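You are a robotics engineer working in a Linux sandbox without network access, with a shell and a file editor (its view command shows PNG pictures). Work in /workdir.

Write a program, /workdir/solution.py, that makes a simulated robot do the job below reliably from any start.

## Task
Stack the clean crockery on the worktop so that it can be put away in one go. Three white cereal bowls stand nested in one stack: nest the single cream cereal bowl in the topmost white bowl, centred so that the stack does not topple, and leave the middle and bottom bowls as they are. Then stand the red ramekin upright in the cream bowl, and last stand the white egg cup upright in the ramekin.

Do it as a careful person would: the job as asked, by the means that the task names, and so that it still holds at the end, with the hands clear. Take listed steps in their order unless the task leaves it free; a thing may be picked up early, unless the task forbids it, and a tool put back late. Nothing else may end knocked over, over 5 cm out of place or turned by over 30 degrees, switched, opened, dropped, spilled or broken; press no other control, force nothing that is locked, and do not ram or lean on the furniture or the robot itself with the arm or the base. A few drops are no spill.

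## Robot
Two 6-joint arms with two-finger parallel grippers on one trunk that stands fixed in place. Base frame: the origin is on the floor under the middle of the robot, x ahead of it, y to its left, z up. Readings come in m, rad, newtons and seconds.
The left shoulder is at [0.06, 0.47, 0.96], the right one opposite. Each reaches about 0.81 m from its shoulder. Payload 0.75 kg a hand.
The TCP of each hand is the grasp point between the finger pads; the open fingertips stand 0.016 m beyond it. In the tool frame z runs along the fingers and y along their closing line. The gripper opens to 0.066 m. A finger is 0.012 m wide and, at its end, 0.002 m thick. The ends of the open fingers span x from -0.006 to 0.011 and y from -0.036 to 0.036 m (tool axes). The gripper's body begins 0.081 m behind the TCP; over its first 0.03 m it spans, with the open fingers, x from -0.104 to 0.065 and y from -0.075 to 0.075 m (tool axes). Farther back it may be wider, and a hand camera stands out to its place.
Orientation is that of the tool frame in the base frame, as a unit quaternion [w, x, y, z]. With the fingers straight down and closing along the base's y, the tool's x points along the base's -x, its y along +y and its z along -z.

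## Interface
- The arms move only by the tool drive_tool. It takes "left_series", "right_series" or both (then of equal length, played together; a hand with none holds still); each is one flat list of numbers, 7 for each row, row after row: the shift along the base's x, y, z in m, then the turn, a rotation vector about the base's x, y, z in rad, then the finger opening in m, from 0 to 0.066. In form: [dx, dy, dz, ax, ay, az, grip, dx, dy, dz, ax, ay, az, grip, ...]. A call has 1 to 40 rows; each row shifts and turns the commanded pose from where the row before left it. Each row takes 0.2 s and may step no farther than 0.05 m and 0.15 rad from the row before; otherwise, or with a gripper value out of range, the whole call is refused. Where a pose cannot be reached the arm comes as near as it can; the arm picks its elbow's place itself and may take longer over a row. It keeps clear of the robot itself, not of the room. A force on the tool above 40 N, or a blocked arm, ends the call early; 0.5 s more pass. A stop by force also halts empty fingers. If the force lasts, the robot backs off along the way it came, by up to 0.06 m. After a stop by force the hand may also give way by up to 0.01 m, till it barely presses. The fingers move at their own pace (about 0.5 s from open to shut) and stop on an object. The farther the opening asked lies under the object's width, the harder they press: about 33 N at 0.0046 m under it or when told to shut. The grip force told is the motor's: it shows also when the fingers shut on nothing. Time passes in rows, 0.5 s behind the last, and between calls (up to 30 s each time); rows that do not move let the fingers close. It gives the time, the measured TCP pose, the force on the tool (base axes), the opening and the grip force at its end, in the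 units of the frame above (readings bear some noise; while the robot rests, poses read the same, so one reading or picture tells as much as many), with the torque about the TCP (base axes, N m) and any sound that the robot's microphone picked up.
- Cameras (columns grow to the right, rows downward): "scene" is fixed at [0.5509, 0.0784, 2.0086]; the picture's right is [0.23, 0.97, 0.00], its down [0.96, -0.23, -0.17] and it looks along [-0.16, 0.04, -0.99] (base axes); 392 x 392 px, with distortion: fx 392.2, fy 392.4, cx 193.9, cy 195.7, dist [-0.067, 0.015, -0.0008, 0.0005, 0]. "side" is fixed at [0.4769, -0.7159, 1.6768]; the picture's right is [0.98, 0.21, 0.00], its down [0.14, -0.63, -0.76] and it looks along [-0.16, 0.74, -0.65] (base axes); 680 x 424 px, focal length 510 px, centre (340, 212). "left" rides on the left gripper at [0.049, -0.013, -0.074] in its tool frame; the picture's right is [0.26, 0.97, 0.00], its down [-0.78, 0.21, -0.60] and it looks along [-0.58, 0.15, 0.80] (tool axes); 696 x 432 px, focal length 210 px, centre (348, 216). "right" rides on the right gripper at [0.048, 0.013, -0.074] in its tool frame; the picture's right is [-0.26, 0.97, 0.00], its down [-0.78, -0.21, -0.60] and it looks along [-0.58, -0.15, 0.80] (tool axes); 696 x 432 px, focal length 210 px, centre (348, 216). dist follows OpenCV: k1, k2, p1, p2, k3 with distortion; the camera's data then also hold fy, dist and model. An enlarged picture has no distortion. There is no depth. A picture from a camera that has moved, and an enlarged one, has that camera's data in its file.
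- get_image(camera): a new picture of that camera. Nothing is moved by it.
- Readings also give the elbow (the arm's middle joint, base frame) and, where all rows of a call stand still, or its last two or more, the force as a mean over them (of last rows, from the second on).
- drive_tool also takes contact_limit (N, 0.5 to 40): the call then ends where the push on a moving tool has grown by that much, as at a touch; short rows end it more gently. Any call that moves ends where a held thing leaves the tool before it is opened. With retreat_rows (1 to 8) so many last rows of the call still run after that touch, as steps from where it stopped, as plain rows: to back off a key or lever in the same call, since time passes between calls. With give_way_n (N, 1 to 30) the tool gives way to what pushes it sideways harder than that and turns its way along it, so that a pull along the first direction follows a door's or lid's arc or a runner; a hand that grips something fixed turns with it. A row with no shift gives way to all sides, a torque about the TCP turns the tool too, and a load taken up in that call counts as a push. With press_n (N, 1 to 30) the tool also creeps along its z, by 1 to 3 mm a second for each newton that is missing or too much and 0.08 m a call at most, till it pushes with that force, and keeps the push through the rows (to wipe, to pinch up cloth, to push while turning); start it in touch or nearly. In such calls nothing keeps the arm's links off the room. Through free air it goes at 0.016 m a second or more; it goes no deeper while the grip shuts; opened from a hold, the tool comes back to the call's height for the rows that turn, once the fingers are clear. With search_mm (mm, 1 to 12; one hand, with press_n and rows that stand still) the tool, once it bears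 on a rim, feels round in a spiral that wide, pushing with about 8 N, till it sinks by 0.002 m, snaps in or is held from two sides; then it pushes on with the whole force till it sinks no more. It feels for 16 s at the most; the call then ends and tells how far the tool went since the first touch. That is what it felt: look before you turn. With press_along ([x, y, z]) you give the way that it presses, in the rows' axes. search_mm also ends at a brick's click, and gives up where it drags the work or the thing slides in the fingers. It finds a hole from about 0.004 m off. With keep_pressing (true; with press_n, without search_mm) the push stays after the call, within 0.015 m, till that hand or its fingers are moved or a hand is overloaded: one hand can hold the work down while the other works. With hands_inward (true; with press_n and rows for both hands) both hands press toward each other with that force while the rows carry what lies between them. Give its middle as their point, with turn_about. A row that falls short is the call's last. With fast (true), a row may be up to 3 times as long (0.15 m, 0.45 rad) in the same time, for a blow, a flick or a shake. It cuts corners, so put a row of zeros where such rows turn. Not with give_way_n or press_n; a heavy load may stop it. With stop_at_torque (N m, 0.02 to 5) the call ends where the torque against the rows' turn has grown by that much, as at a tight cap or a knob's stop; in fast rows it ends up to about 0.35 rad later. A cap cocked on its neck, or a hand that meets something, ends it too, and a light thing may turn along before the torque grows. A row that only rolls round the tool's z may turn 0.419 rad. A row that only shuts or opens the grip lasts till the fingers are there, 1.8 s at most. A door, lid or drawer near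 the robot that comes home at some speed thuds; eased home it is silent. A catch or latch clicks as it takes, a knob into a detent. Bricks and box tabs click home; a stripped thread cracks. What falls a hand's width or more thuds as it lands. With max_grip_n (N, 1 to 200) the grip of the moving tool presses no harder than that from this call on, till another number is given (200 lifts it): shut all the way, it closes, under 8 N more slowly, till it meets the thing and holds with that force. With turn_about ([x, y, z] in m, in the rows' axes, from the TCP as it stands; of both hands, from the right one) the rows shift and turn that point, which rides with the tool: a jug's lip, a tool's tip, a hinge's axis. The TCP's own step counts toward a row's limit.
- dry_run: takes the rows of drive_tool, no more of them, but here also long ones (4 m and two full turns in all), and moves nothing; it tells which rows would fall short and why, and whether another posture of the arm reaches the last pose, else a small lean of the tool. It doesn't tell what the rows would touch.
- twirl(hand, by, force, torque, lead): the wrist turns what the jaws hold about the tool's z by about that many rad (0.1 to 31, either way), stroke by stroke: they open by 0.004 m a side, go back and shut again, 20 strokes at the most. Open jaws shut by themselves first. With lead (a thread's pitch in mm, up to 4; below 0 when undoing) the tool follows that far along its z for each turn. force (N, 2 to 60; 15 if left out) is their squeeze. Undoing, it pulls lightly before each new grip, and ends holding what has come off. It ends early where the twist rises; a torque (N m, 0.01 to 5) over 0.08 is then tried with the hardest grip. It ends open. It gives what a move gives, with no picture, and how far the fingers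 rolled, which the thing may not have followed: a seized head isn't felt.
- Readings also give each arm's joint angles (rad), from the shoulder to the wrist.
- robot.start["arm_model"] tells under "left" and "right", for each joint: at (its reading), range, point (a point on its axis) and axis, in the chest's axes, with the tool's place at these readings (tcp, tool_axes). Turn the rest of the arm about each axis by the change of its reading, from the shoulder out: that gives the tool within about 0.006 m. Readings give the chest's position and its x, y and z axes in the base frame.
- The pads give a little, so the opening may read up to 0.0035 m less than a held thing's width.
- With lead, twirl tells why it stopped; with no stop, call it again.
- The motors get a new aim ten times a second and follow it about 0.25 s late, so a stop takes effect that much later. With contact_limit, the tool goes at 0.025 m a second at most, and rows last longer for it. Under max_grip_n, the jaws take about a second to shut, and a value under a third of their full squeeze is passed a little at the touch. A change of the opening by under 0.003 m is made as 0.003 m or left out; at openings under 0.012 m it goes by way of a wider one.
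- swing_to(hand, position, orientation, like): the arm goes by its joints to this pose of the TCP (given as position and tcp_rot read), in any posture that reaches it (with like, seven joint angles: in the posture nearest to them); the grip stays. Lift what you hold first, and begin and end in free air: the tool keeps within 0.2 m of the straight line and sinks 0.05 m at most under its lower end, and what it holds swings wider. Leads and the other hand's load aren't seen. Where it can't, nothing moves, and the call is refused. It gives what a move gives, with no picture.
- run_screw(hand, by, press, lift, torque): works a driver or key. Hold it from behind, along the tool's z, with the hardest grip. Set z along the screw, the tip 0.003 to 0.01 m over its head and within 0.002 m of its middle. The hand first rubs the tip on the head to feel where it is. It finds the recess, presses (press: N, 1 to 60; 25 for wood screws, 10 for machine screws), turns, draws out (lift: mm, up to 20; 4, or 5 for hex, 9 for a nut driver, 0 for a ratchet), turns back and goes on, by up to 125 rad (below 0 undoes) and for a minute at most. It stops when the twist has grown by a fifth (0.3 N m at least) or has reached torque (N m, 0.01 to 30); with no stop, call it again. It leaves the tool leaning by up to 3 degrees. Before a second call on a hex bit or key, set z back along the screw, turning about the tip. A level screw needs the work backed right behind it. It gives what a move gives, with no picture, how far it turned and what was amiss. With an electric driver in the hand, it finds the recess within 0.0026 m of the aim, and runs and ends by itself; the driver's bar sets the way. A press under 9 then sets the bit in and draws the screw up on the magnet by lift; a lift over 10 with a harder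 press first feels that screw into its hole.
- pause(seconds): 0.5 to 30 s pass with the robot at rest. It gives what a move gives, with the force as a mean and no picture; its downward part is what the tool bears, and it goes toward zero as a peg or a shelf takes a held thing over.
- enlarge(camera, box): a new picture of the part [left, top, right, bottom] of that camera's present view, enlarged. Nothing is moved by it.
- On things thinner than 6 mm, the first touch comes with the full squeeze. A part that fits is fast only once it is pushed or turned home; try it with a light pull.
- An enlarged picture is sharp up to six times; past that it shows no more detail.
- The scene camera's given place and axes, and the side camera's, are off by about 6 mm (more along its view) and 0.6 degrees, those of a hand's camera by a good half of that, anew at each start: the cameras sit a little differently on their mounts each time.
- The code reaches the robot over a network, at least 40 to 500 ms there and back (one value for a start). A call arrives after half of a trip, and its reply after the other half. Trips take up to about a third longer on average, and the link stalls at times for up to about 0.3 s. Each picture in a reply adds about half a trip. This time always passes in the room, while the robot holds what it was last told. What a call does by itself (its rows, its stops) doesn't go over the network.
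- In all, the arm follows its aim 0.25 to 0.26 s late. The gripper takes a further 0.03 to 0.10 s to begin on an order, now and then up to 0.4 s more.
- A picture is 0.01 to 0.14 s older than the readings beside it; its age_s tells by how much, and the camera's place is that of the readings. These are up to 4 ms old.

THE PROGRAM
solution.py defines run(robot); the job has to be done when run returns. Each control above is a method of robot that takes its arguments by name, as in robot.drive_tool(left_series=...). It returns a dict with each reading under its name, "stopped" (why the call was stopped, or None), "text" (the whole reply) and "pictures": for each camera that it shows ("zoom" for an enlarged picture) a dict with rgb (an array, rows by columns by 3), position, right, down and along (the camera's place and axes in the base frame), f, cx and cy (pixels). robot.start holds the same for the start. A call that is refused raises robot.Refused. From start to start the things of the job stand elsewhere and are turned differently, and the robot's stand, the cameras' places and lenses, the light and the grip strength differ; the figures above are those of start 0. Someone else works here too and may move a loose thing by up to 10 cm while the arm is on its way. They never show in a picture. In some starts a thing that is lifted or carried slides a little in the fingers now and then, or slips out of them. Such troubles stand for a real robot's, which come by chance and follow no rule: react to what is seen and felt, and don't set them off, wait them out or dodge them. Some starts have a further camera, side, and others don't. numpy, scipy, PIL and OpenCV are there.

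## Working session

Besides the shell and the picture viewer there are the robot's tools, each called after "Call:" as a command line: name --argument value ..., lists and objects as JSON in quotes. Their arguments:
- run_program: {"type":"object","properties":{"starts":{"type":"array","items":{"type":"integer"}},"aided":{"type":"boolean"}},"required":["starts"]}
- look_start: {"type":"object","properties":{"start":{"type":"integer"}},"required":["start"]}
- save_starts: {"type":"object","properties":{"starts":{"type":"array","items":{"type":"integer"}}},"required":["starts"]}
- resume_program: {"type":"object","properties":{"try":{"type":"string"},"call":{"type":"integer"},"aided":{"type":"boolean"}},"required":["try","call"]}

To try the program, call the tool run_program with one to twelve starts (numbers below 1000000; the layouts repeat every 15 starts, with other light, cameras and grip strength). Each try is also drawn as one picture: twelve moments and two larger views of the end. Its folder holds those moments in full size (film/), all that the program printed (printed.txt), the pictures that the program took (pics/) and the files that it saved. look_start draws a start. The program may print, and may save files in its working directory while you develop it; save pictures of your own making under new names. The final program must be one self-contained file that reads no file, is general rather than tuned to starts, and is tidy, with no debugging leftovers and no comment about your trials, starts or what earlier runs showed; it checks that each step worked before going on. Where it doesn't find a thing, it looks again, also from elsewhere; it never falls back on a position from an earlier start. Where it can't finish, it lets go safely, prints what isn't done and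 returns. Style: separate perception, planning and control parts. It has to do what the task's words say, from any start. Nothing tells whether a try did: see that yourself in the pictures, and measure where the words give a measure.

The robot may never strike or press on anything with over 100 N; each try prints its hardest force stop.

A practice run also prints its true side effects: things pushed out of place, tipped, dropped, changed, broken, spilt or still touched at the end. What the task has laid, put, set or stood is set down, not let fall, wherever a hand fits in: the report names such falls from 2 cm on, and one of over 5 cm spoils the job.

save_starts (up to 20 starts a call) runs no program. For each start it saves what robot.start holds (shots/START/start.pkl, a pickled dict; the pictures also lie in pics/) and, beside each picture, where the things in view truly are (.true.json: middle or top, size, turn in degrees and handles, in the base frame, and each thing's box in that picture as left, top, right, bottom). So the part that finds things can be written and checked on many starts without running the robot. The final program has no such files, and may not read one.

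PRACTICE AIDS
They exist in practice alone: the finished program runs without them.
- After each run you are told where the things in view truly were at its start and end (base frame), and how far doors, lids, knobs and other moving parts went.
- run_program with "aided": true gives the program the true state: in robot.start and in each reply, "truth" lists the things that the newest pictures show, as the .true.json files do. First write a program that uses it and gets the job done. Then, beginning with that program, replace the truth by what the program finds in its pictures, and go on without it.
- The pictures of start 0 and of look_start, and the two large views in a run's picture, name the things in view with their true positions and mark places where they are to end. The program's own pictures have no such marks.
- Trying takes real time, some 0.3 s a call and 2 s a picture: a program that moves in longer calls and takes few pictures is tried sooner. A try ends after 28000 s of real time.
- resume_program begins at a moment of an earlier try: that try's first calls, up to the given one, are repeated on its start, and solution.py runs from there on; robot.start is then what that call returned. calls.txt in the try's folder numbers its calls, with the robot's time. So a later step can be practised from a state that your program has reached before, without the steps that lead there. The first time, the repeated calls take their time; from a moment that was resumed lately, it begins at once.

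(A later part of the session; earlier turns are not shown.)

View /workdir/pics/v.png

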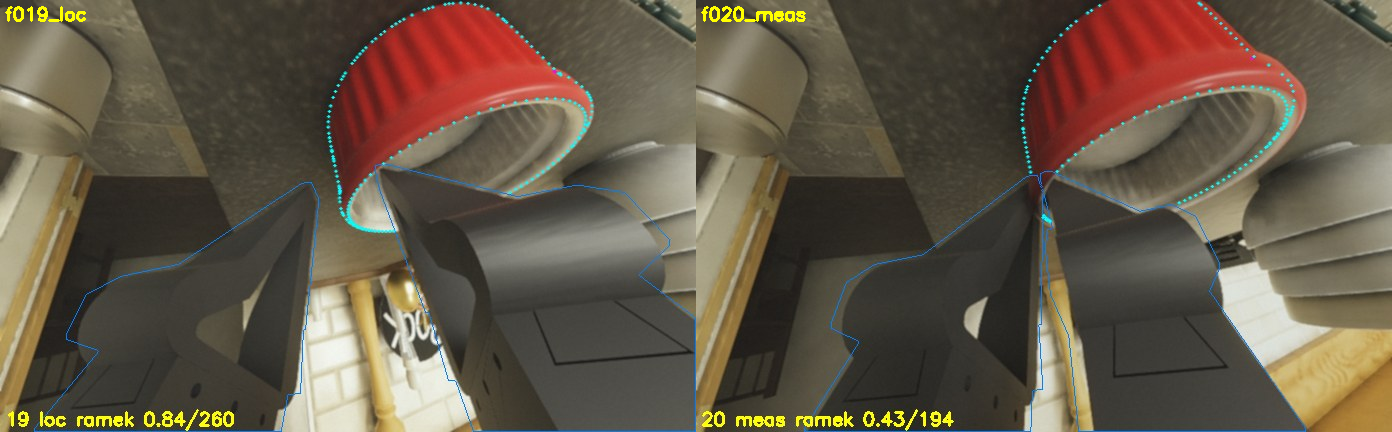

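```bash
cd /workdir; wc -l src/*.py; cat mk.sh; cat src/a_head.py src/b_models.py
```

```text
   81 src/a_head.py
  203 src/b_models.py
  386 src/c_vision.py
  276 src/d_survey.py
  326 src/e_plan.py
  181 src/f_arm.py
  256 src/g_job.py
 1709 total
#!/bin/sh
cd /workdir
if [ "$1" = final ]; then cat src/*.py > solution.py; else cat src/*.py dev/suffix.py $1 > solution.py; fi
python3 -c "import solution"
"""Stack the crockery: cream bowl into the white stack, ramekin into it, egg cup into the ramekin.

Models      shapes of the crockery and of the hand, kinematics of the arms
Perception  outlines of those shapes are fitted to the edges in the pictures
Planning    choice of arm, grasp and way, by reach and clearance
Control     moves, guided by the hand's camera, and the check after each step
"""
import contextlib
import functools
import itertools
from dataclasses import dataclass, field, replace

import cv2
import numpy as np
from scipy import ndimage
from scipy.interpolate import PchipInterpolator
from scipy.linalg import block_diag
from scipy.spatial.transform import Rotation

UP = np.array([0.0, 0.0, 1.0])
WORKTOP = 0.91
OPEN = 0.066
TOPPLED = np.radians(60)


def turn(vector):
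    """Rotation matrix of a rotation vector."""
    return Rotation.from_rotvec(vector).as_matrix()


def turn_vector(matrix):
    return Rotation.from_matrix(matrix).as_rotvec()


def unit(vector):
    return vector / np.maximum(np.linalg.norm(vector, axis=-1, keepdims=True), 1e-12)


def angle_between(a, b):
    return float(np.arccos(np.clip(a @ b, -1.0, 1.0)))


def turn_onto(a, b):
    """The smallest rotation that takes direction a to direction b."""
    return turn(unit(np.cross(a, b)) * angle_between(a, b))


@dataclass(frozen=True)
class Pose:
    p: np.ndarray
    R: np.ndarray = field(default_factory=lambda: np.eye(3))

    def __matmul__(self, other):
        return Pose(self.p + self.R @ other.p, self.R @ other.R)

    def inverse(self):
        return Pose(-self.R.T @ self.p, self.R.T)

    def outward(self, points):
        """Points of this frame, in the outer frame."""
        return points @ self.R.T + self.p

    def inward(self, points):
        """Points of the outer frame, in this frame."""
        return (points - self.p) @ self.R

    def shifted(self, shift):
        return Pose(self.p + shift, self.R)

    def towards(self, other, share):
        return Pose(self.p + share * (other.p - self.p), turn(share * turn_vector(other.R @ self.R.T)) @ self.R)

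    @property
    def axis(self):
        return self.R[:, 2]

    @property
    def tilt(self):
        return angle_between(self.axis, UP)


# ---------------------------------------------------------------- models

class Shape:
    """A body of revolution. Its section (radius, height in mm) runs from the middle of the foot
    up the outside, over the rim and down the inside. The origin is the middle of the foot.
    red_to is the place in the section where a red outside meets the white inside."""
    CELL = 0.0005
    MARGIN = 0.02

    def __init__(self, section, red_to=None):
        corners = np.array(section, float) / 1000
        along = np.r_[0, np.cumsum(np.linalg.norm(np.diff(corners, axis=0), axis=1))]
        steps = np.arange(0, along[-1], 0.0003)
        self.line = ndimage.gaussian_filter1d(PchipInterpolator(along, corners)(steps), 1.5, axis=0, mode="nearest")
        tangent = unit(np.gradient(self.line, axis=0))
        self.normal = np.c_[tangent[:, 1], -tangent[:, 0]]
        self.radius, self.height = self.line.max(0)
        self.red_to = None if red_to is None else np.array(red_to) / 1000
        size = np.ceil((self.line.max(0) + [self.MARGIN, 2 * self.MARGIN]) / self.CELL).astype(int)
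        solid = np.zeros((size[1], size[0]), np.uint8)
        outline = np.r_[[[0, self.line[0, 1]]], self.line, [[0, self.line[-1, 1]]]] + [0, self.MARGIN]
        cv2.fillPoly(solid, [np.round(outline / self.CELL * 16).astype(np.int32)], 1, shift=4)
        inside, outside = ndimage.distance_transform_edt(solid), ndimage.distance_transform_edt(1 - solid)
        self.field = np.where(solid > 0, 1 - inside, outside) * self.CELL

    def distance(self, points):
        """Signed distance from the surface, for points in the shape's frame."""
        r = np.hypot(points[..., 0], points[..., 1]) / self.CELL
        z = (points[..., 2] + self.MARGIN) / self.CELL
        ri, zi = np.minimum(r, self.field.shape[1] - 1), np.clip(z, 0, self.field.shape[0] - 1)
        return self.field[(zi + 0.5).astype(int), (ri + 0.5).astype(int)] + np.hypot(r - ri, z - zi) * self.CELL

    def contour(self, eye, spacing):
        """Points where lines of sight from the eye graze the surface, and the normals there."""
        reach, bearing = max(np.hypot(eye[0], eye[1]), 1e-6), np.arctan2(eye[1], eye[0])
        (r, z), (nr, nz) = self.line.T, self.normal.T
        level = nr * r + nz * (z - eye[2])
        angles = np.arange(0.25, np.pi * self.radius / spacing * 2) * spacing / self.radius / 2
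        facing = level[:, None] - (nr * reach)[:, None] * np.cos(angles)
        row, column = np.nonzero(facing[:-1] * facing[1:] < 0)
        share = facing[row, column] / (facing[row, column] - facing[row + 1, column])
        steep = np.nonzero(np.abs(level) < np.abs(nr) * reach)[0]
        index = np.r_[row + share, steep]
        angle = np.r_[angles[column], np.arccos(level[steep] / (nr[steep] * reach))]
        index, angle = np.r_[index, index], bearing + np.r_[angle, -angle]
        r, z, nr, nz = (np.interp(index, np.arange(len(v)), v) for v in (r, z, nr, nz))
        points = np.c_[r * np.cos(angle), r * np.sin(angle), z]
        normals = np.c_[nr * np.cos(angle), nr * np.sin(angle), nz]
        cells = np.round(np.c_[points / spacing, normals * 0.9]).astype(int)
        keep = np.unique(cells, axis=0, return_index=True)[1]
        return points[keep], normals[keep]

    def skin(self, spacing=0.012):
        """Points all over the surface."""
        rows = self.line[:: int(spacing / 0.0003 / 2)]
        return np.concatenate([circle(r, z, max(3, int(2 * np.pi * r / spacing))) for r, z in rows])


def circle(radius, height, count):
    angle = np.arange(count) * 2 * np.pi / count
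    return np.c_[radius * np.cos(angle), radius * np.sin(angle), np.full(count, height)]


def nested(section, count, pitch):
    """The section of so many bowls in a stack, as one body."""
    rim = int(np.argmax([z for _, z in section]))
    outside, inside = section[:rim], section[rim:]
    seam = section[rim][1] - 13
    whole = []
    for level in range(count):
        part = [c for c in outside if level == 0 or c[1] >= seam - pitch]
        part += [c for c in inside if level == count - 1 or c[1] >= seam]
        whole += [(r, z + level * pitch) for r, z in part]
    return whole


NEST_PITCH = 0.0245
BOWL_SECTION = [(0, 0), (30, 0), (32, 1), (33.5, 5), (42.8, 11), (50.8, 17.6), (58.2, 25.6), (64.7, 35.2), (69.4, 45),
                (72.5, 55), (74.5, 65), (74, 67.4), (72.9, 68), (71.9, 67.2), (71.6, 64.8), (69.4, 55.8), (66.2, 46.4),
                (61.8, 37), (55.8, 27.7), (48.8, 20), (41.5, 14.2), (32, 9.3), (29, 8), (0, 8)]
RAMEKIN_SECTION = [(0, 0), (39.3, 0), (42.4, 1.5), (42.9, 8), (43.2, 22), (43.5, 36), (44.3, 39), (44.7, 43), (43.6, 45.3),
                   (42, 46), (40.4, 45.3), (39.6, 43), (39.3, 36), (38, 10), (36, 7.5), (0, 7.5)]
EGG_CUP_SECTION = [(0, 0), (20, 0), (21.1, 1.5), (20.2, 3.5), (14.3, 8.3), (10.5, 14.4), (10.2, 18.8), (12.3, 24.8),
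                   (17.7, 30.3), (21.9, 36), (23.4, 45), (24.6, 59), (24.3, 61.5), (22.9, 62), (21.7, 61.2), (21.3, 59),
                   (20.5, 45), (18.1, 37), (12, 31), (0, 28)]
ORDER = STACK, BOWL, RAMEKIN, EGG_CUP = ["white bowls", "cream bowl", "ramekin", "egg cup"]
SHAPES = {
    STACK: Shape(nested(BOWL_SECTION, 3, NEST_PITCH * 1000)),
    BOWL: Shape(BOWL_SECTION),
    RAMEKIN: Shape(RAMEKIN_SECTION, red_to=(42.2, 46)),
    EGG_CUP: Shape(EGG_CUP_SECTION),
}

# One finger in mm: tool x, outward from the gap, tool z. Its edges, and the convex pieces that it is made of.
FINGER_BACK = [(8.9, -0.1, 15.5), (18.7, 6.0, -37.2), (20.7, 5.8, -40.6), (26.5, 6.7, -46.4), (27.9, 7.2, -50.2),
               (27.3, 7.9, -53.2)]
FINGER_EDGES = [
    [(-24.6, 6.3, -51.3), (-0.8, -0.3, 14.9)] + FINGER_BACK,
    [(8.7, 2.3, 15.5), (19.4, 24.1, -36.7)],
    [(17.5, 7.0, -51.0), (10.7, 6.2, -43.8), (2.7, 1.7, -2.1), (-16.8, 7.0, -56.4), (18.1, 6.0, -56.6)],
]
FINGER_BLADE = [(-0.8, 0, 15.5), (8.9, 0, 15.5), (-0.8, 2.3, 15.5), (8.9, 2.3, 15.5),
                (-19.5, 5, -37), (19, 6, -37), (-19.5, 24, -37), (19.4, 24, -37)]
FINGER_ROOT = [(x, y, z) for y in (6, 26.5) for x, z in ((19, -37), (26.5, -45.5), (28.5, -51), (26, -57), (-25, -54), (-19.5, -37))]
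FINGER_BASE = list(itertools.product((-19, 19.5), (7, 26.5), (-55, -81)))


def on_fingers(points_mm, gap):
    """Points of one finger, placed on both fingers, in the tool's frame."""
    points = np.array(points_mm, float) / 1000 + [0, gap / 2, 0]
    return [points, points * [1, -1, 1]]


def box_skin(low, high, spacing):
    """Points on the faces of a box given in mm."""
    axes = [np.linspace(a, b, int(abs(b - a) / spacing) + 2) for a, b in zip(low, high)]
    grid = np.stack(np.meshgrid(*axes), -1).reshape(-1, 3)
    return grid[np.any((grid == low) | (grid == high), axis=1)]


def finger_skin():
    """Points on one finger, in mm."""
    tip, root = np.array(FINGER_BLADE[:4], float), np.array(FINGER_BLADE[4:], float)
    weights = np.array([[(1 - a) * (1 - b), a * (1 - b), (1 - a) * b, a * b] for a in np.linspace(0, 1, 5) for b in (0, 1)])
    blade = [weights @ (tip + share * (root - tip)) for share in np.linspace(0, 1, 16)]
    return np.concatenate(blade + [box_skin((-25, 6, -81), (28.5, 26.5, -45), 12)])


FINGER_SKIN = finger_skin()
FINGER_TIP = np.array([0.004, 0.0, 0.0155])
BODY_SKIN = np.concatenate([box_skin((-104, -75, -125), (65, 75, -81), 20), box_skin((40, -24, -81), (66, 24, -68), 12),
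                            box_skin((-50, -55, -250), (50, 55, -140), 30)]) / 1000


def hand_skin(gap):
    return np.concatenate(on_fingers(FINGER_SKIN, gap) + [BODY_SKIN])


def spins(axis, angles):
    """Rotation matrices about a coordinate axis."""
    skew = np.cross(np.eye(3), np.eye(3)[axis])
    return np.eye(3) + np.multiply.outer(np.sin(angles), skew) + np.multiply.outer(1 - np.cos(angles), skew @ skew)


class Kinematics:
    """An arm with its elbow up. Its angles: bearing, upper arm from the vertical, elbow, and three of the wrist."""
    UPPER_ARM, FOREARM, HAND = 0.306, 0.300, 0.200
    REACH, EASY_REACH, FOLD = 0.588, 0.54, 0.2
    LOW = np.array([-2.0, -1.2, 0.0, -2.6, 0.25, -2.9])
    HIGH = np.array([2.0, 1.35, 2.7, 2.6, 2.12, 2.9])

    def __init__(self, side):
        self.outward = 1 if side == "left" else -1
        self.shoulder = np.array([0.06, 0.47 * self.outward, 0.96])

    def wrist(self, p, R):
        return p - self.HAND * R[..., 2] - self.shoulder

    def angles(self, p, R):
        wrist = self.wrist(p, R)
        span = np.clip(np.linalg.norm(wrist, axis=-1), 0.05, self.UPPER_ARM + self.FOREARM)
        bearing = np.arctan2(wrist[..., 1], wrist[..., 0])
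        slope = np.arctan2(np.hypot(wrist[..., 0], wrist[..., 1]), wrist[..., 2])
        upper, fore = (slope + sign * np.arccos(np.minimum((a * a + span * span - b * b) / (2 * a * span), 1))
                       for sign, a, b in ((-1, self.UPPER_ARM, self.FOREARM), (1, self.FOREARM, self.UPPER_ARM)))
        rest = np.swapaxes(spins(2, bearing) @ spins(1, fore), -1, -2) @ R
        return np.stack([bearing, upper, fore - upper, np.arctan2(rest[..., 1, 2], rest[..., 0, 2]),
                         np.arccos(np.clip(rest[..., 2, 2], -1, 1)), np.arctan2(rest[..., 2, 1], -rest[..., 2, 0])], -1)

    def angles_at(self, pose):
        return self.angles(pose.p, pose.R)

    def pose(self, angles):
        bearing, upper, elbow, twist, bend, roll = angles
        fore = upper + elbow
        R = spins(2, bearing) @ spins(1, fore) @ spins(2, twist) @ spins(1, bend) @ spins(2, roll)
        wrist = spins(2, bearing) @ (self.UPPER_ARM * spins(1, upper) + self.FOREARM * spins(1, fore)) @ UP
        return Pose(self.shoulder + wrist + self.HAND * R[:, 2], R)

    def strain(self, p, R):
        """0 for an easy pose, rising toward the arm's limits, infinite beyond them."""
        span, angles = np.linalg.norm(self.wrist(p, R), axis=-1), self.angles(p, R)
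        room = np.minimum(angles - self.LOW, self.HIGH - angles).min(-1)
        strain = (2 * (np.maximum(span - self.EASY_REACH, 0) / (self.REACH - self.EASY_REACH)) ** 2
                  + 2 * np.maximum(1 - room / 0.25, 0) ** 2 + 0.3 * angles[..., 3] ** 2 + 0.03 * angles[..., 5] ** 2)
        return np.where((span <= self.REACH + 1e-6) & (span > self.FOLD) & (room > 0), strain, np.inf)

    def lean_needed(self, p, R):
        """The turn about the TCP that brings the wrist within reach."""
        ray = p - self.shoulder
        length = np.linalg.norm(ray, axis=-1)
        widest = np.arccos(np.clip((length ** 2 + self.HAND ** 2 - self.REACH ** 2) / (2 * length * self.HAND), -1, 1))
        present = np.arccos(np.clip(np.sum(unit(ray) * R[..., 2], axis=-1), -1, 1))
        return unit(np.cross(R[..., 2], ray)) * np.maximum(present - widest, 0)[..., None]

    def within_reach(self, pose):
        return Pose(pose.p, turn(self.lean_needed(pose.p, pose.R)) @ pose.R)

    def rest_pose(self, bearing):
        """Folded, fingers down, swung outward by that angle."""
        return self.pose([self.outward * bearing, -0.2, 1.4, 0.0, 1.85, 0.0])
```

```bash
cd /workdir; cat src/c_vision.py
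```

```text
# ---------------------------------------------------------------- perception: fitting outlines

LIGHT_ON_DARK, RED, ANY_CONTRAST, FAINT = range(4)


class View:
    """A picture and its camera. The camera's frame has x right, y down and z along the view."""

    def __init__(self, picture):
        self.rgb = np.asarray(picture["rgb"], np.float32)
        self.smooth = cv2.GaussianBlur(self.rgb, (0, 0), 0.8)
        axes = np.column_stack([picture[k] for k in ("right", "down", "along")])
        self.pose = Pose(np.array(picture["position"], float), Rotation.from_matrix(axes).as_matrix())
        self.f = np.array([picture["f"], picture.get("fy", picture["f"])], float)
        self.centre = np.array([picture["cx"], picture["cy"]], float) - 0.5
        self.dist = np.array(picture.get("dist", np.zeros(5)), float)
        self.size = np.array(self.rgb.shape[1::-1])
        self.hidden = np.zeros(self.rgb.shape[:2], np.uint8)
        self.blurs = {}

    def blurred(self, blur):
        """The blurred picture, and its falls to the right and downward."""
        if blur not in self.blurs:
            image = cv2.GaussianBlur(self.rgb, (0, 0), blur)
            self.blurs[blur] = image, [cv2.Sobel(image, cv2.CV_32F, *order, scale=-blur / 8) for order in ((1, 0), (0, 1))]
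        return self.blurs[blur]

    def pixels(self, points):
        """Where points of the camera's frame show."""
        xy = points[..., :2] / np.maximum(points[..., 2:], 0.004)
        if self.dist.any():
            k1, k2, p1, p2, k3 = self.dist[:5]
            x, y = np.clip(xy[..., 0], -1.2, 1.2), np.clip(xy[..., 1], -1.2, 1.2)
            r2 = x * x + y * y
            gain = 1 + r2 * (k1 + r2 * (k2 + r2 * k3))
            xy = np.stack([x * gain + 2 * p1 * x * y + p2 * (r2 + 2 * x * x),
                           y * gain + 2 * p2 * x * y + p1 * (r2 + 2 * y * y)], -1)
        return xy * self.f + self.centre

    def project(self, points):
        return self.pixels(self.pose.inward(points))

    def shows(self, pixels):
        inside = np.all((pixels > 2) & (pixels < self.size - 3), axis=-1)
        at = np.clip(pixels + 0.5, 0, self.size - 1).astype(int)
        return inside & (self.hidden[at[..., 1], at[..., 0]] == 0)

    def sample(self, pixels, image=None):
        grid = pixels.reshape(len(pixels), -1, 2).astype(np.float32)
        image = self.smooth if image is None else image
        values = cv2.remap(image, grid, None, cv2.INTER_LINEAR, borderMode=cv2.BORDER_REPLICATE)
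        return values.reshape(pixels.shape[:-1] + (-1,))

    def hide_fingers(self, mount, gap):
        for piece in (FINGER_BLADE, FINGER_ROOT, FINGER_BASE):
            for points in on_fingers(piece, gap):
                outline = np.clip(self.pixels(mount.inward(points)), -5000, 5000).astype(np.int32)
                cv2.fillConvexPoly(self.hidden, cv2.convexHull(outline), 1)
        self.hidden = cv2.dilate(self.hidden, np.ones((7, 7), np.uint8))


@dataclass
class Outline:
    """The visible edges of a thing, in its own frame."""
    points: np.ndarray
    normals: np.ndarray
    kinds: np.ndarray

    def where(self, keep):
        return Outline(self.points[keep], self.normals[keep], self.kinds[keep])


def outline_of(name, camera, poses, spacing):
    """The edges that a camera sees of one thing among others, each with the contrast to be expected."""
    shape, pose = SHAPES[name], poses[name]
    eye = pose.inward(camera.p)
    points, normals = shape.contour(eye, spacing)
    seam = np.zeros(len(points), bool)
    if shape.red_to is not None:
        outer = (np.sum(points[:, :2] * normals[:, :2], axis=1) > 0) & (points[:, 2] < shape.height - 0.0003)
        ring = circle(*shape.red_to, int(2 * np.pi * shape.red_to[0] / spacing))
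        inward = unit(np.cross(np.cross(UP, ring), eye - ring)) * -np.sign(eye[2] - shape.height)
        points, normals = np.r_[points[outer], ring], np.r_[normals[outer], inward]
        seam = np.arange(len(points)) >= outer.sum()
    world = pose.outward(points)
    steps = np.arange(0.002, 0.17, 0.002)[:, None]
    sight = unit(camera.p - world)[:, None]
    clear = np.ones(len(points), bool)
    backed = np.zeros(len(points), bool)
    for other, other_pose in poses.items():
        depth = SHAPES[other].distance(other_pose.inward(world[:, None] + sight * np.r_[steps, -steps]))
        clear &= depth[:, :len(steps)].min(1, initial=1) > -0.0002
        if other == name or shape.red_to is None:
            backed |= depth[:, len(steps):].min(1, initial=1) < -0.0004
    kinds = np.where(backed & ~seam, ANY_CONTRAST, LIGHT_ON_DARK if shape.red_to is None else RED)
    return Outline(points, normals, kinds).where(clear)


def image_edges(view, points, normals):
    """Pixels and unit normals in the picture of edge points given in the camera's frame."""
    pixels = view.pixels(points)
    tangents = unit(np.cross(normals, points))
    along = unit(view.pixels(points + 1e-4 * tangents) - pixels)
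    across = np.c_[along[:, 1], -along[:, 0]]
    outward = view.pixels(points + 1e-4 * normals) - pixels
    return pixels, across * np.sign(np.sum(across * outward, axis=1))[:, None]


def edge_strength(falls, levels, kinds):
    """How much of an edge (0 to 1) a fall of colour per pixel is, for the kind of edge expected."""
    kinds = kinds.reshape((-1,) + (1,) * (falls.ndim - 2))
    either = np.abs(falls.mean(-1)) + np.abs(falls[..., 0] - falls[..., 2]) / 3
    fall = np.select([kinds == LIGHT_ON_DARK, kinds == RED, kinds == ANY_CONTRAST],
                     [falls[..., 0], 1.5 * (falls[..., 0] - falls[..., 1]), 2 * either], 4 * either)
    return np.maximum(fall, 0) / (np.maximum(fall, 0) + 3 + 0.06 * levels)


def find_edges(view, pixels, across, kinds, reach):
    """For each point, the offset along its normal to the likeliest edge, and that edge's strength."""
    step = 0.5
    offsets = np.arange(-reach - 2 * step, reach + 2.5 * step, step)
    lines = pixels[:, None] + offsets[:, None] * across[:, None]
    aside = across[:, None, ::-1] * [1.2, -1.2]
    colours = (view.sample(lines) + view.sample(lines + aside) + view.sample(lines - aside)) / 3
    falls = (colours[:, :-2] - colours[:, 2:]) / (2 * step)
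    offsets = offsets[1:-1]
    strength = edge_strength(falls, colours.mean((1, 2))[:, None], kinds) * view.shows(lines[:, 1:-1])
    before, middle, after = strength[:, :-2], strength[:, 1:-1], strength[:, 2:]
    peaks = middle * ((middle >= before) & (middle > after))
    best = np.argmax(peaks ** 2 * np.exp(-0.5 * (offsets[1:-1] / reach) ** 2), axis=1)
    rows = np.arange(len(best))
    a, b, c = before[rows, best], middle[rows, best], after[rows, best]
    fine = np.clip(0.5 * (a - c) / np.minimum(a - 2 * b + c, -1e-6), -0.5, 0.5)
    return offsets[best + 1] + step * fine, peaks[rows, best]


def shift_scores(view, points, normals, kinds, shifts, blur):
    """How well an outline (camera's frame) meets the picture's edges after each of many shifts."""
    image, slopes = view.blurred(blur)
    across = image_edges(view, points, normals)[1]
    scores = []
    for batch in np.array_split(shifts, 1 + len(shifts) // 2000):
        pixels = view.pixels(points[:, None] + batch)
        falls = sum(view.sample(pixels, slope) * across[:, k, None, None] for k, slope in enumerate(slopes))
        strength = edge_strength(falls, view.sample(pixels, image).mean(-1), kinds)
        scores.append(np.where(view.shows(pixels), strength, 0.2).mean(0))
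    return np.concatenate(scores)


def distinct_best(scores, places, apart, count):
    """Indices of the best few scores whose places lie so far apart."""
    scores, chosen = scores.copy(), []
    while len(chosen) < count and scores.max(initial=-np.inf) > -np.inf:
        chosen.append(np.argmax(scores))
        scores[np.linalg.norm(places - places[chosen[-1]], axis=1) < apart] = -np.inf
    return chosen


def best_shifts(view, points, normals, kinds, shifts, blur, count, costs=0.0):
    scores = shift_scores(view, points, normals, kinds, shifts, blur) - costs
    return shifts[distinct_best(scores, view.pixels(points.mean(0) + shifts), 3 * blur, count)]


def nudged(pose, change, pivot):
    """The pose after a shift and a turn (six numbers) about a point."""
    rotation = turn(change[3:])
    return Pose(pivot + change[:3] + rotation @ (pose.p - pivot), rotation @ pose.R)


def change_between(pose, start, lever):
    """The shift and turn about a point of the body (lever, in its frame) that lead from start to pose."""
    return np.r_[pose.outward(lever) - start.outward(lever), turn_vector(pose.R @ start.R.T)]


def doubt(shift, tilt, height=None):
    """Standard deviations of a pose: in m sideways and in height, and in degrees."""
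    return np.array([shift, shift, shift if height is None else height] + [np.radians(tilt)] * 3)


CAMERA = "camera"


@dataclass
class Fit:
    """Poses of the camera and the things, and for each thing how well the picture bears it out."""
    poses: dict
    support: dict = field(default_factory=dict)
    seen: dict = field(default_factory=dict)

    @property
    def quality(self):
        """The share of all the edges in sight that the picture bears out. A few edges alone count for little."""
        return sum(self.support[name] * seen for name, seen in self.seen.items()) / (sum(self.seen.values()) + 8)


class Fitter:
    """Adjusts the poses of a camera and of things till the things' outlines lie on a picture's edges.

    beliefs holds the expected pose of the camera and of each thing, doubts their standard deviations:
    along and about the axes of a pivot, which lies level on a thing's top unless given. A held thing moves with the camera.
    Edges nearer than CLOSE_UP are allowed more pixels of error."""
    EDGE_NOISE = 2.0
    CLOSE_UP = 0.09

    def __init__(self, view, beliefs, doubts, pivots, held=None):
        self.view, self.beliefs, self.held = view, beliefs, held
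        self.pivots = {name: pivots.get(name) or Pose(pose.outward(SHAPES[name].height * UP)) for name, pose in beliefs.items()}
        self.levers = {name: beliefs[name].inward(pivot.p) for name, pivot in self.pivots.items()}
        axes = {name: np.kron(np.eye(2), self.pivots[name].R) for name in doubts}
        self.stiffness = {name: axes[name] / doubts[name] ** 2 @ axes[name].T for name in doubts}

    def in_camera(self, poses, name):
        camera = self.beliefs[CAMERA] if name == self.held else poses[CAMERA]
        return camera.inverse() @ poses[name]

    def outline(self, poses, name, pitch=4.0):
        """A thing's visible edges. Seen at a flat angle, the worktop may shine brighter than a thing that lies on it."""
        local = {n: self.in_camera(poses, n) for n in poses if n != CAMERA}
        distance = np.linalg.norm(local[name].outward(SHAPES[name].height * UP))
        outline = outline_of(name, Pose(np.zeros(3)), local, max(pitch * distance / self.view.f[0], 0.0015))
        if poses[name].tilt > TOPPLED:
            flat = unit(poses[CAMERA].p - poses[name].outward(outline.points))[:, 2] < 0.4
            outline.kinds[flat & (outline.kinds == LIGHT_ON_DARK)] = FAINT
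        return outline.where(local[name].outward(outline.points)[:, 2] > 0.015)

    def measure(self, poses, name, outline, reach):
        local = self.in_camera(poses, name)
        points = local.outward(outline.points)
        pixels, across = image_edges(self.view, points, outline.normals @ local.R.T)
        keep = self.view.shows(pixels)
        if keep.sum() < 8:
            return None
        pixels, across = pixels[keep], across[keep]
        scale = np.maximum(self.CLOSE_UP / np.linalg.norm(points[keep], axis=1, keepdims=True), 1)
        offsets, strength = find_edges(self.view, pixels, across * scale, outline.kinds[keep], reach)
        return outline.where(keep), pixels + offsets[:, None] * across * scale, across / scale, offsets, strength

    def refine(self, poses, names, reaches):
        poses = dict(poses)
        blocks = [CAMERA] + list(names)
        stiffness = block_diag(*(self.stiffness[b] for b in blocks))
        for reach in reaches:
            found = {name: self.measure(poses, name, self.outline(poses, name), reach) for name in names}
            for _ in range(3):
                drift = np.concatenate([change_between(poses[b], self.beliefs[b], self.levers[b]) for b in blocks])
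                matrix, pull = stiffness.copy(), -stiffness @ drift
                for name, edges in found.items():
                    if edges is not None:
                        slopes, errors, weights = self.linearise(poses, name, edges, blocks, reach)
                        matrix += (slopes.T * weights) @ slopes
                        pull += (slopes.T * weights) @ errors
                for block, change in zip(blocks, np.linalg.solve(matrix, pull).reshape(-1, 6)):
                    poses[block] = nudged(poses[block], change, poses[block].outward(self.levers[block]))
        return poses

    def linearise(self, poses, name, edges, blocks, reach):
        outline, targets, across, _, strength = edges
        camera = self.beliefs[CAMERA] if name == self.held else poses[CAMERA]
        world = poses[name].outward(outline.points)
        pixels = self.view.pixels(camera.inward(world))
        errors = np.sum((targets - pixels) * across, axis=1)
        slope = np.column_stack([np.sum((self.view.pixels(camera.inward(world + step)) - pixels) * across, axis=1)
                                 for step in 1e-5 * np.eye(3)]) / 1e-5
        slopes = np.zeros((len(world), len(blocks), 6))
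        for block, sign in ((name, 1), (CAMERA, 0 if name == self.held else -1)):
            arm = world - poses[block].outward(self.levers[block])
            slopes[:, blocks.index(block)] = sign * np.c_[slope, np.cross(arm, slope)]
        trust = np.clip(strength / 0.6, 0, 1) ** 2 * np.where(outline.kinds == ANY_CONTRAST, 0.25, 1.0)
        weights = trust / (1 + (errors / (0.25 * reach)) ** 2) ** 2 / self.EDGE_NOISE ** 2
        return slopes.reshape(len(world), -1), errors, weights

    def judge(self, poses, names):
        fit = Fit(poses)
        for name in names:
            edges = self.measure(poses, name, self.outline(poses, name), 3.0)
            fit.support[name], fit.seen[name] = 0.0, 0.0
            if edges is not None:
                outline, _, _, offsets, strength = edges
                weights = np.where(outline.kinds == ANY_CONTRAST, 0.25, 1.0)
                good = np.clip((strength - 0.15) / 0.25, 0, 1) * np.clip(2.2 - np.abs(offsets), 0, 1)
                fit.support[name], fit.seen[name] = float(good @ weights / weights.sum()), float(weights.sum())
        return fit

    def fit(self, poses, names, reaches):
        return self.judge(self.refine(poses, names, reaches), names)

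    def scores(self, poses, name, shifts):
        """A rough match of a thing's outline after each of many shifts (base axes)."""
        outline, local = self.outline(poses, name, pitch=6.0), self.in_camera(poses, name)
        points, normals = local.outward(outline.points), outline.normals @ local.R.T
        pixels = self.view.pixels(points)
        near = np.linalg.norm(np.clip(pixels, 0, self.view.size) - pixels, axis=1) < 40
        if near.sum() < 8:
            return np.zeros(len(shifts))
        return shift_scores(self.view, points[near], normals[near], outline.kinds[near], shifts @ self.beliefs[CAMERA].R, 2.5)

    def best_of(self, starts, name):
        best = Fit(self.beliefs)
        for poses in starts:
            if best.quality < 0.8:
                best = max(best, self.fit(poses, [name], (9, 6, 4, 3)), key=lambda fit: fit.quality)
        return best

    def search(self, name, moving, span):
        """Finds a thing that may lie up to span (m) from where it is expected, by moving it or the camera."""
        ray = self.pivots[name].p - self.beliefs[CAMERA].p
        step = 3 * max(np.linalg.norm(ray), 0.08) / self.view.f[0]
        side = np.arange(-int(span / step), int(span / step) + 1) * step
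        grid = np.stack(np.meshgrid(side, side, np.linspace(-1, 1, 7) * min(0.6 * span, 0.02)), -1).reshape(-1, 3)
        grid = grid[np.linalg.norm(grid, axis=1) <= span]
        shifts = grid @ turn_onto(UP, unit(ray)).T
        scores = self.scores(self.beliefs, name, shifts) - 0.05 * np.sum(shifts ** 2, axis=1) / span ** 2
        return self.best_of([{**self.beliefs, moving: self.beliefs[moving].shifted(shifts[k] * (-1 if moving == CAMERA else 1))}
                             for k in distinct_best(scores, grid[:, :2], 2.3 * step, 3)], name)

    def search_grip(self):
        """Finds the held thing after it has slid along its pivot's z, drooped about its x or swung about its y."""
        name, pivot = self.held, self.pivots[self.held]
        slides = np.arange(-0.021, 0.0211, 0.0012)
        turns = np.radians(list(itertools.product(range(-12, 13, 4), range(-40, 41, 5), [0])))
        turned = [nudged(self.beliefs[name], np.r_[0, 0, 0, pivot.R @ vector], pivot.p) for vector in turns]
        scores = np.concatenate([self.scores({**self.beliefs, name: pose}, name, np.outer(slides, pivot.axis)) for pose in turned])
        starts = [pose.shifted(slide * pivot.axis) for pose in turned for slide in slides]
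        places = np.array([[*vector[:2] * 0.04, slide] for vector in turns for slide in slides])
        scores -= 0.02 * np.sum((places / [0.008, 0.02, 0.015]) ** 2, axis=1)
        likely = [starts[k] for k in distinct_best(scores, places, 0.005, 4)] + [self.beliefs[name]]
        return max((self.fit({**self.beliefs, name: pose}, [name], (8, 6, 4, 3)) for pose in likely), key=lambda fit: fit.quality)


def finger_outline(mount, gap, nearest):
    """Points along the fingers' edges from the tips back to tool z = nearest, with normals, in the tool's frame."""
    points, tangents = [], []
    for edge in FINGER_EDGES:
        for corners in on_fingers(edge, gap):
            for a, b in zip(corners[:-1], corners[1:]):
                count = max(1, int(np.linalg.norm(b - a) / 0.0015))
                points.append(a + (np.arange(count)[:, None] + 0.5) / count * (b - a))
                tangents.append(np.tile(unit(b - a), (count, 1)))
    points, tangents = np.concatenate(points), np.concatenate(tangents)
    keep = points[:, 2] > nearest
    return points[keep], unit(np.cross(tangents, points - mount.p))[keep]


def refine_mount(shots, nominal, mount, reaches):
    """Adjusts a hand camera's pose on its tool till the fingers' edges match. Returns it with the share that do."""
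    stiffness = 1 / doubt(0.005, 0.4) ** 2
    for reach in reaches:
        matrix = np.diag(stiffness)
        pull = -stiffness * change_between(mount, nominal, np.zeros(3))
        matches = []
        for view, gap in shots:
            points, normals = finger_outline(mount, gap, -0.06)
            pixels, across = image_edges(view, mount.inward(points), normals @ mount.R)
            offsets, strength = find_edges(view, pixels, across, np.full(len(points), FAINT), reach)
            slopes = np.column_stack([
                np.sum((view.pixels(nudged(mount, step, mount.p).inward(points)) - pixels) * across, axis=1)
                for step in 1e-5 * np.eye(6)]) / 1e-5
            scale = 0.08 / np.linalg.norm(points - mount.p, axis=1)
            weights = (strength / (1 + (offsets / scale / (0.4 * reach)) ** 2) / scale / 1.5) ** 2
            matrix += (slopes.T * weights) @ slopes
            pull += (slopes.T * weights) @ offsets
            matches.append((np.clip(strength / 0.5, 0, 1) * np.clip(2 - np.abs(offsets) / scale, 0, 1))[view.shows(pixels)])
        mount = nudged(mount, np.linalg.solve(matrix, pull), mount.p)
    return mount, float(np.concatenate(matches).mean())


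def calibrate_mount(shots, nominal):
    """Where a hand's camera truly sits, from pictures of its empty fingers, given as (view, gap).
    The tips give the line of sight; the near parts of the fingers give the distance along it."""
    view, gap = shots[-1]

    def candidates(mount, nearest, shifts, count, costs=0.0):
        points, normals = finger_outline(mount, gap, nearest)
        found = best_shifts(view, mount.inward(points), normals @ mount.R, np.full(len(points), FAINT), shifts, 1.7, count, costs)
        return [mount.shifted(-mount.R @ shift) for shift in found]

    side, depth = np.arange(-0.012, 0.0121, 0.001), np.arange(-0.016, 0.0161, 0.002)
    box = np.stack(np.meshgrid(side, side, depth), -1).reshape(-1, 3)
    fits = []
    for rough in candidates(nominal, -0.02, box, 4, 0.02 * np.sum((box / [0.008, 0.008, 0.012]) ** 2, axis=1)):
        rough = refine_mount(shots, nominal, rough, (9, 7, 5, 4))[0]
        line = np.arange(-0.008, 0.008, 0.0003)[:, None] * unit(rough.inward(0.016 * UP))
        fits += [refine_mount(shots, nominal, mount, (7, 6, 5, 4, 3, 3)) for mount in candidates(rough, -0.06, line, 1)]
    return max(fits, key=lambda fit: fit[1])
```

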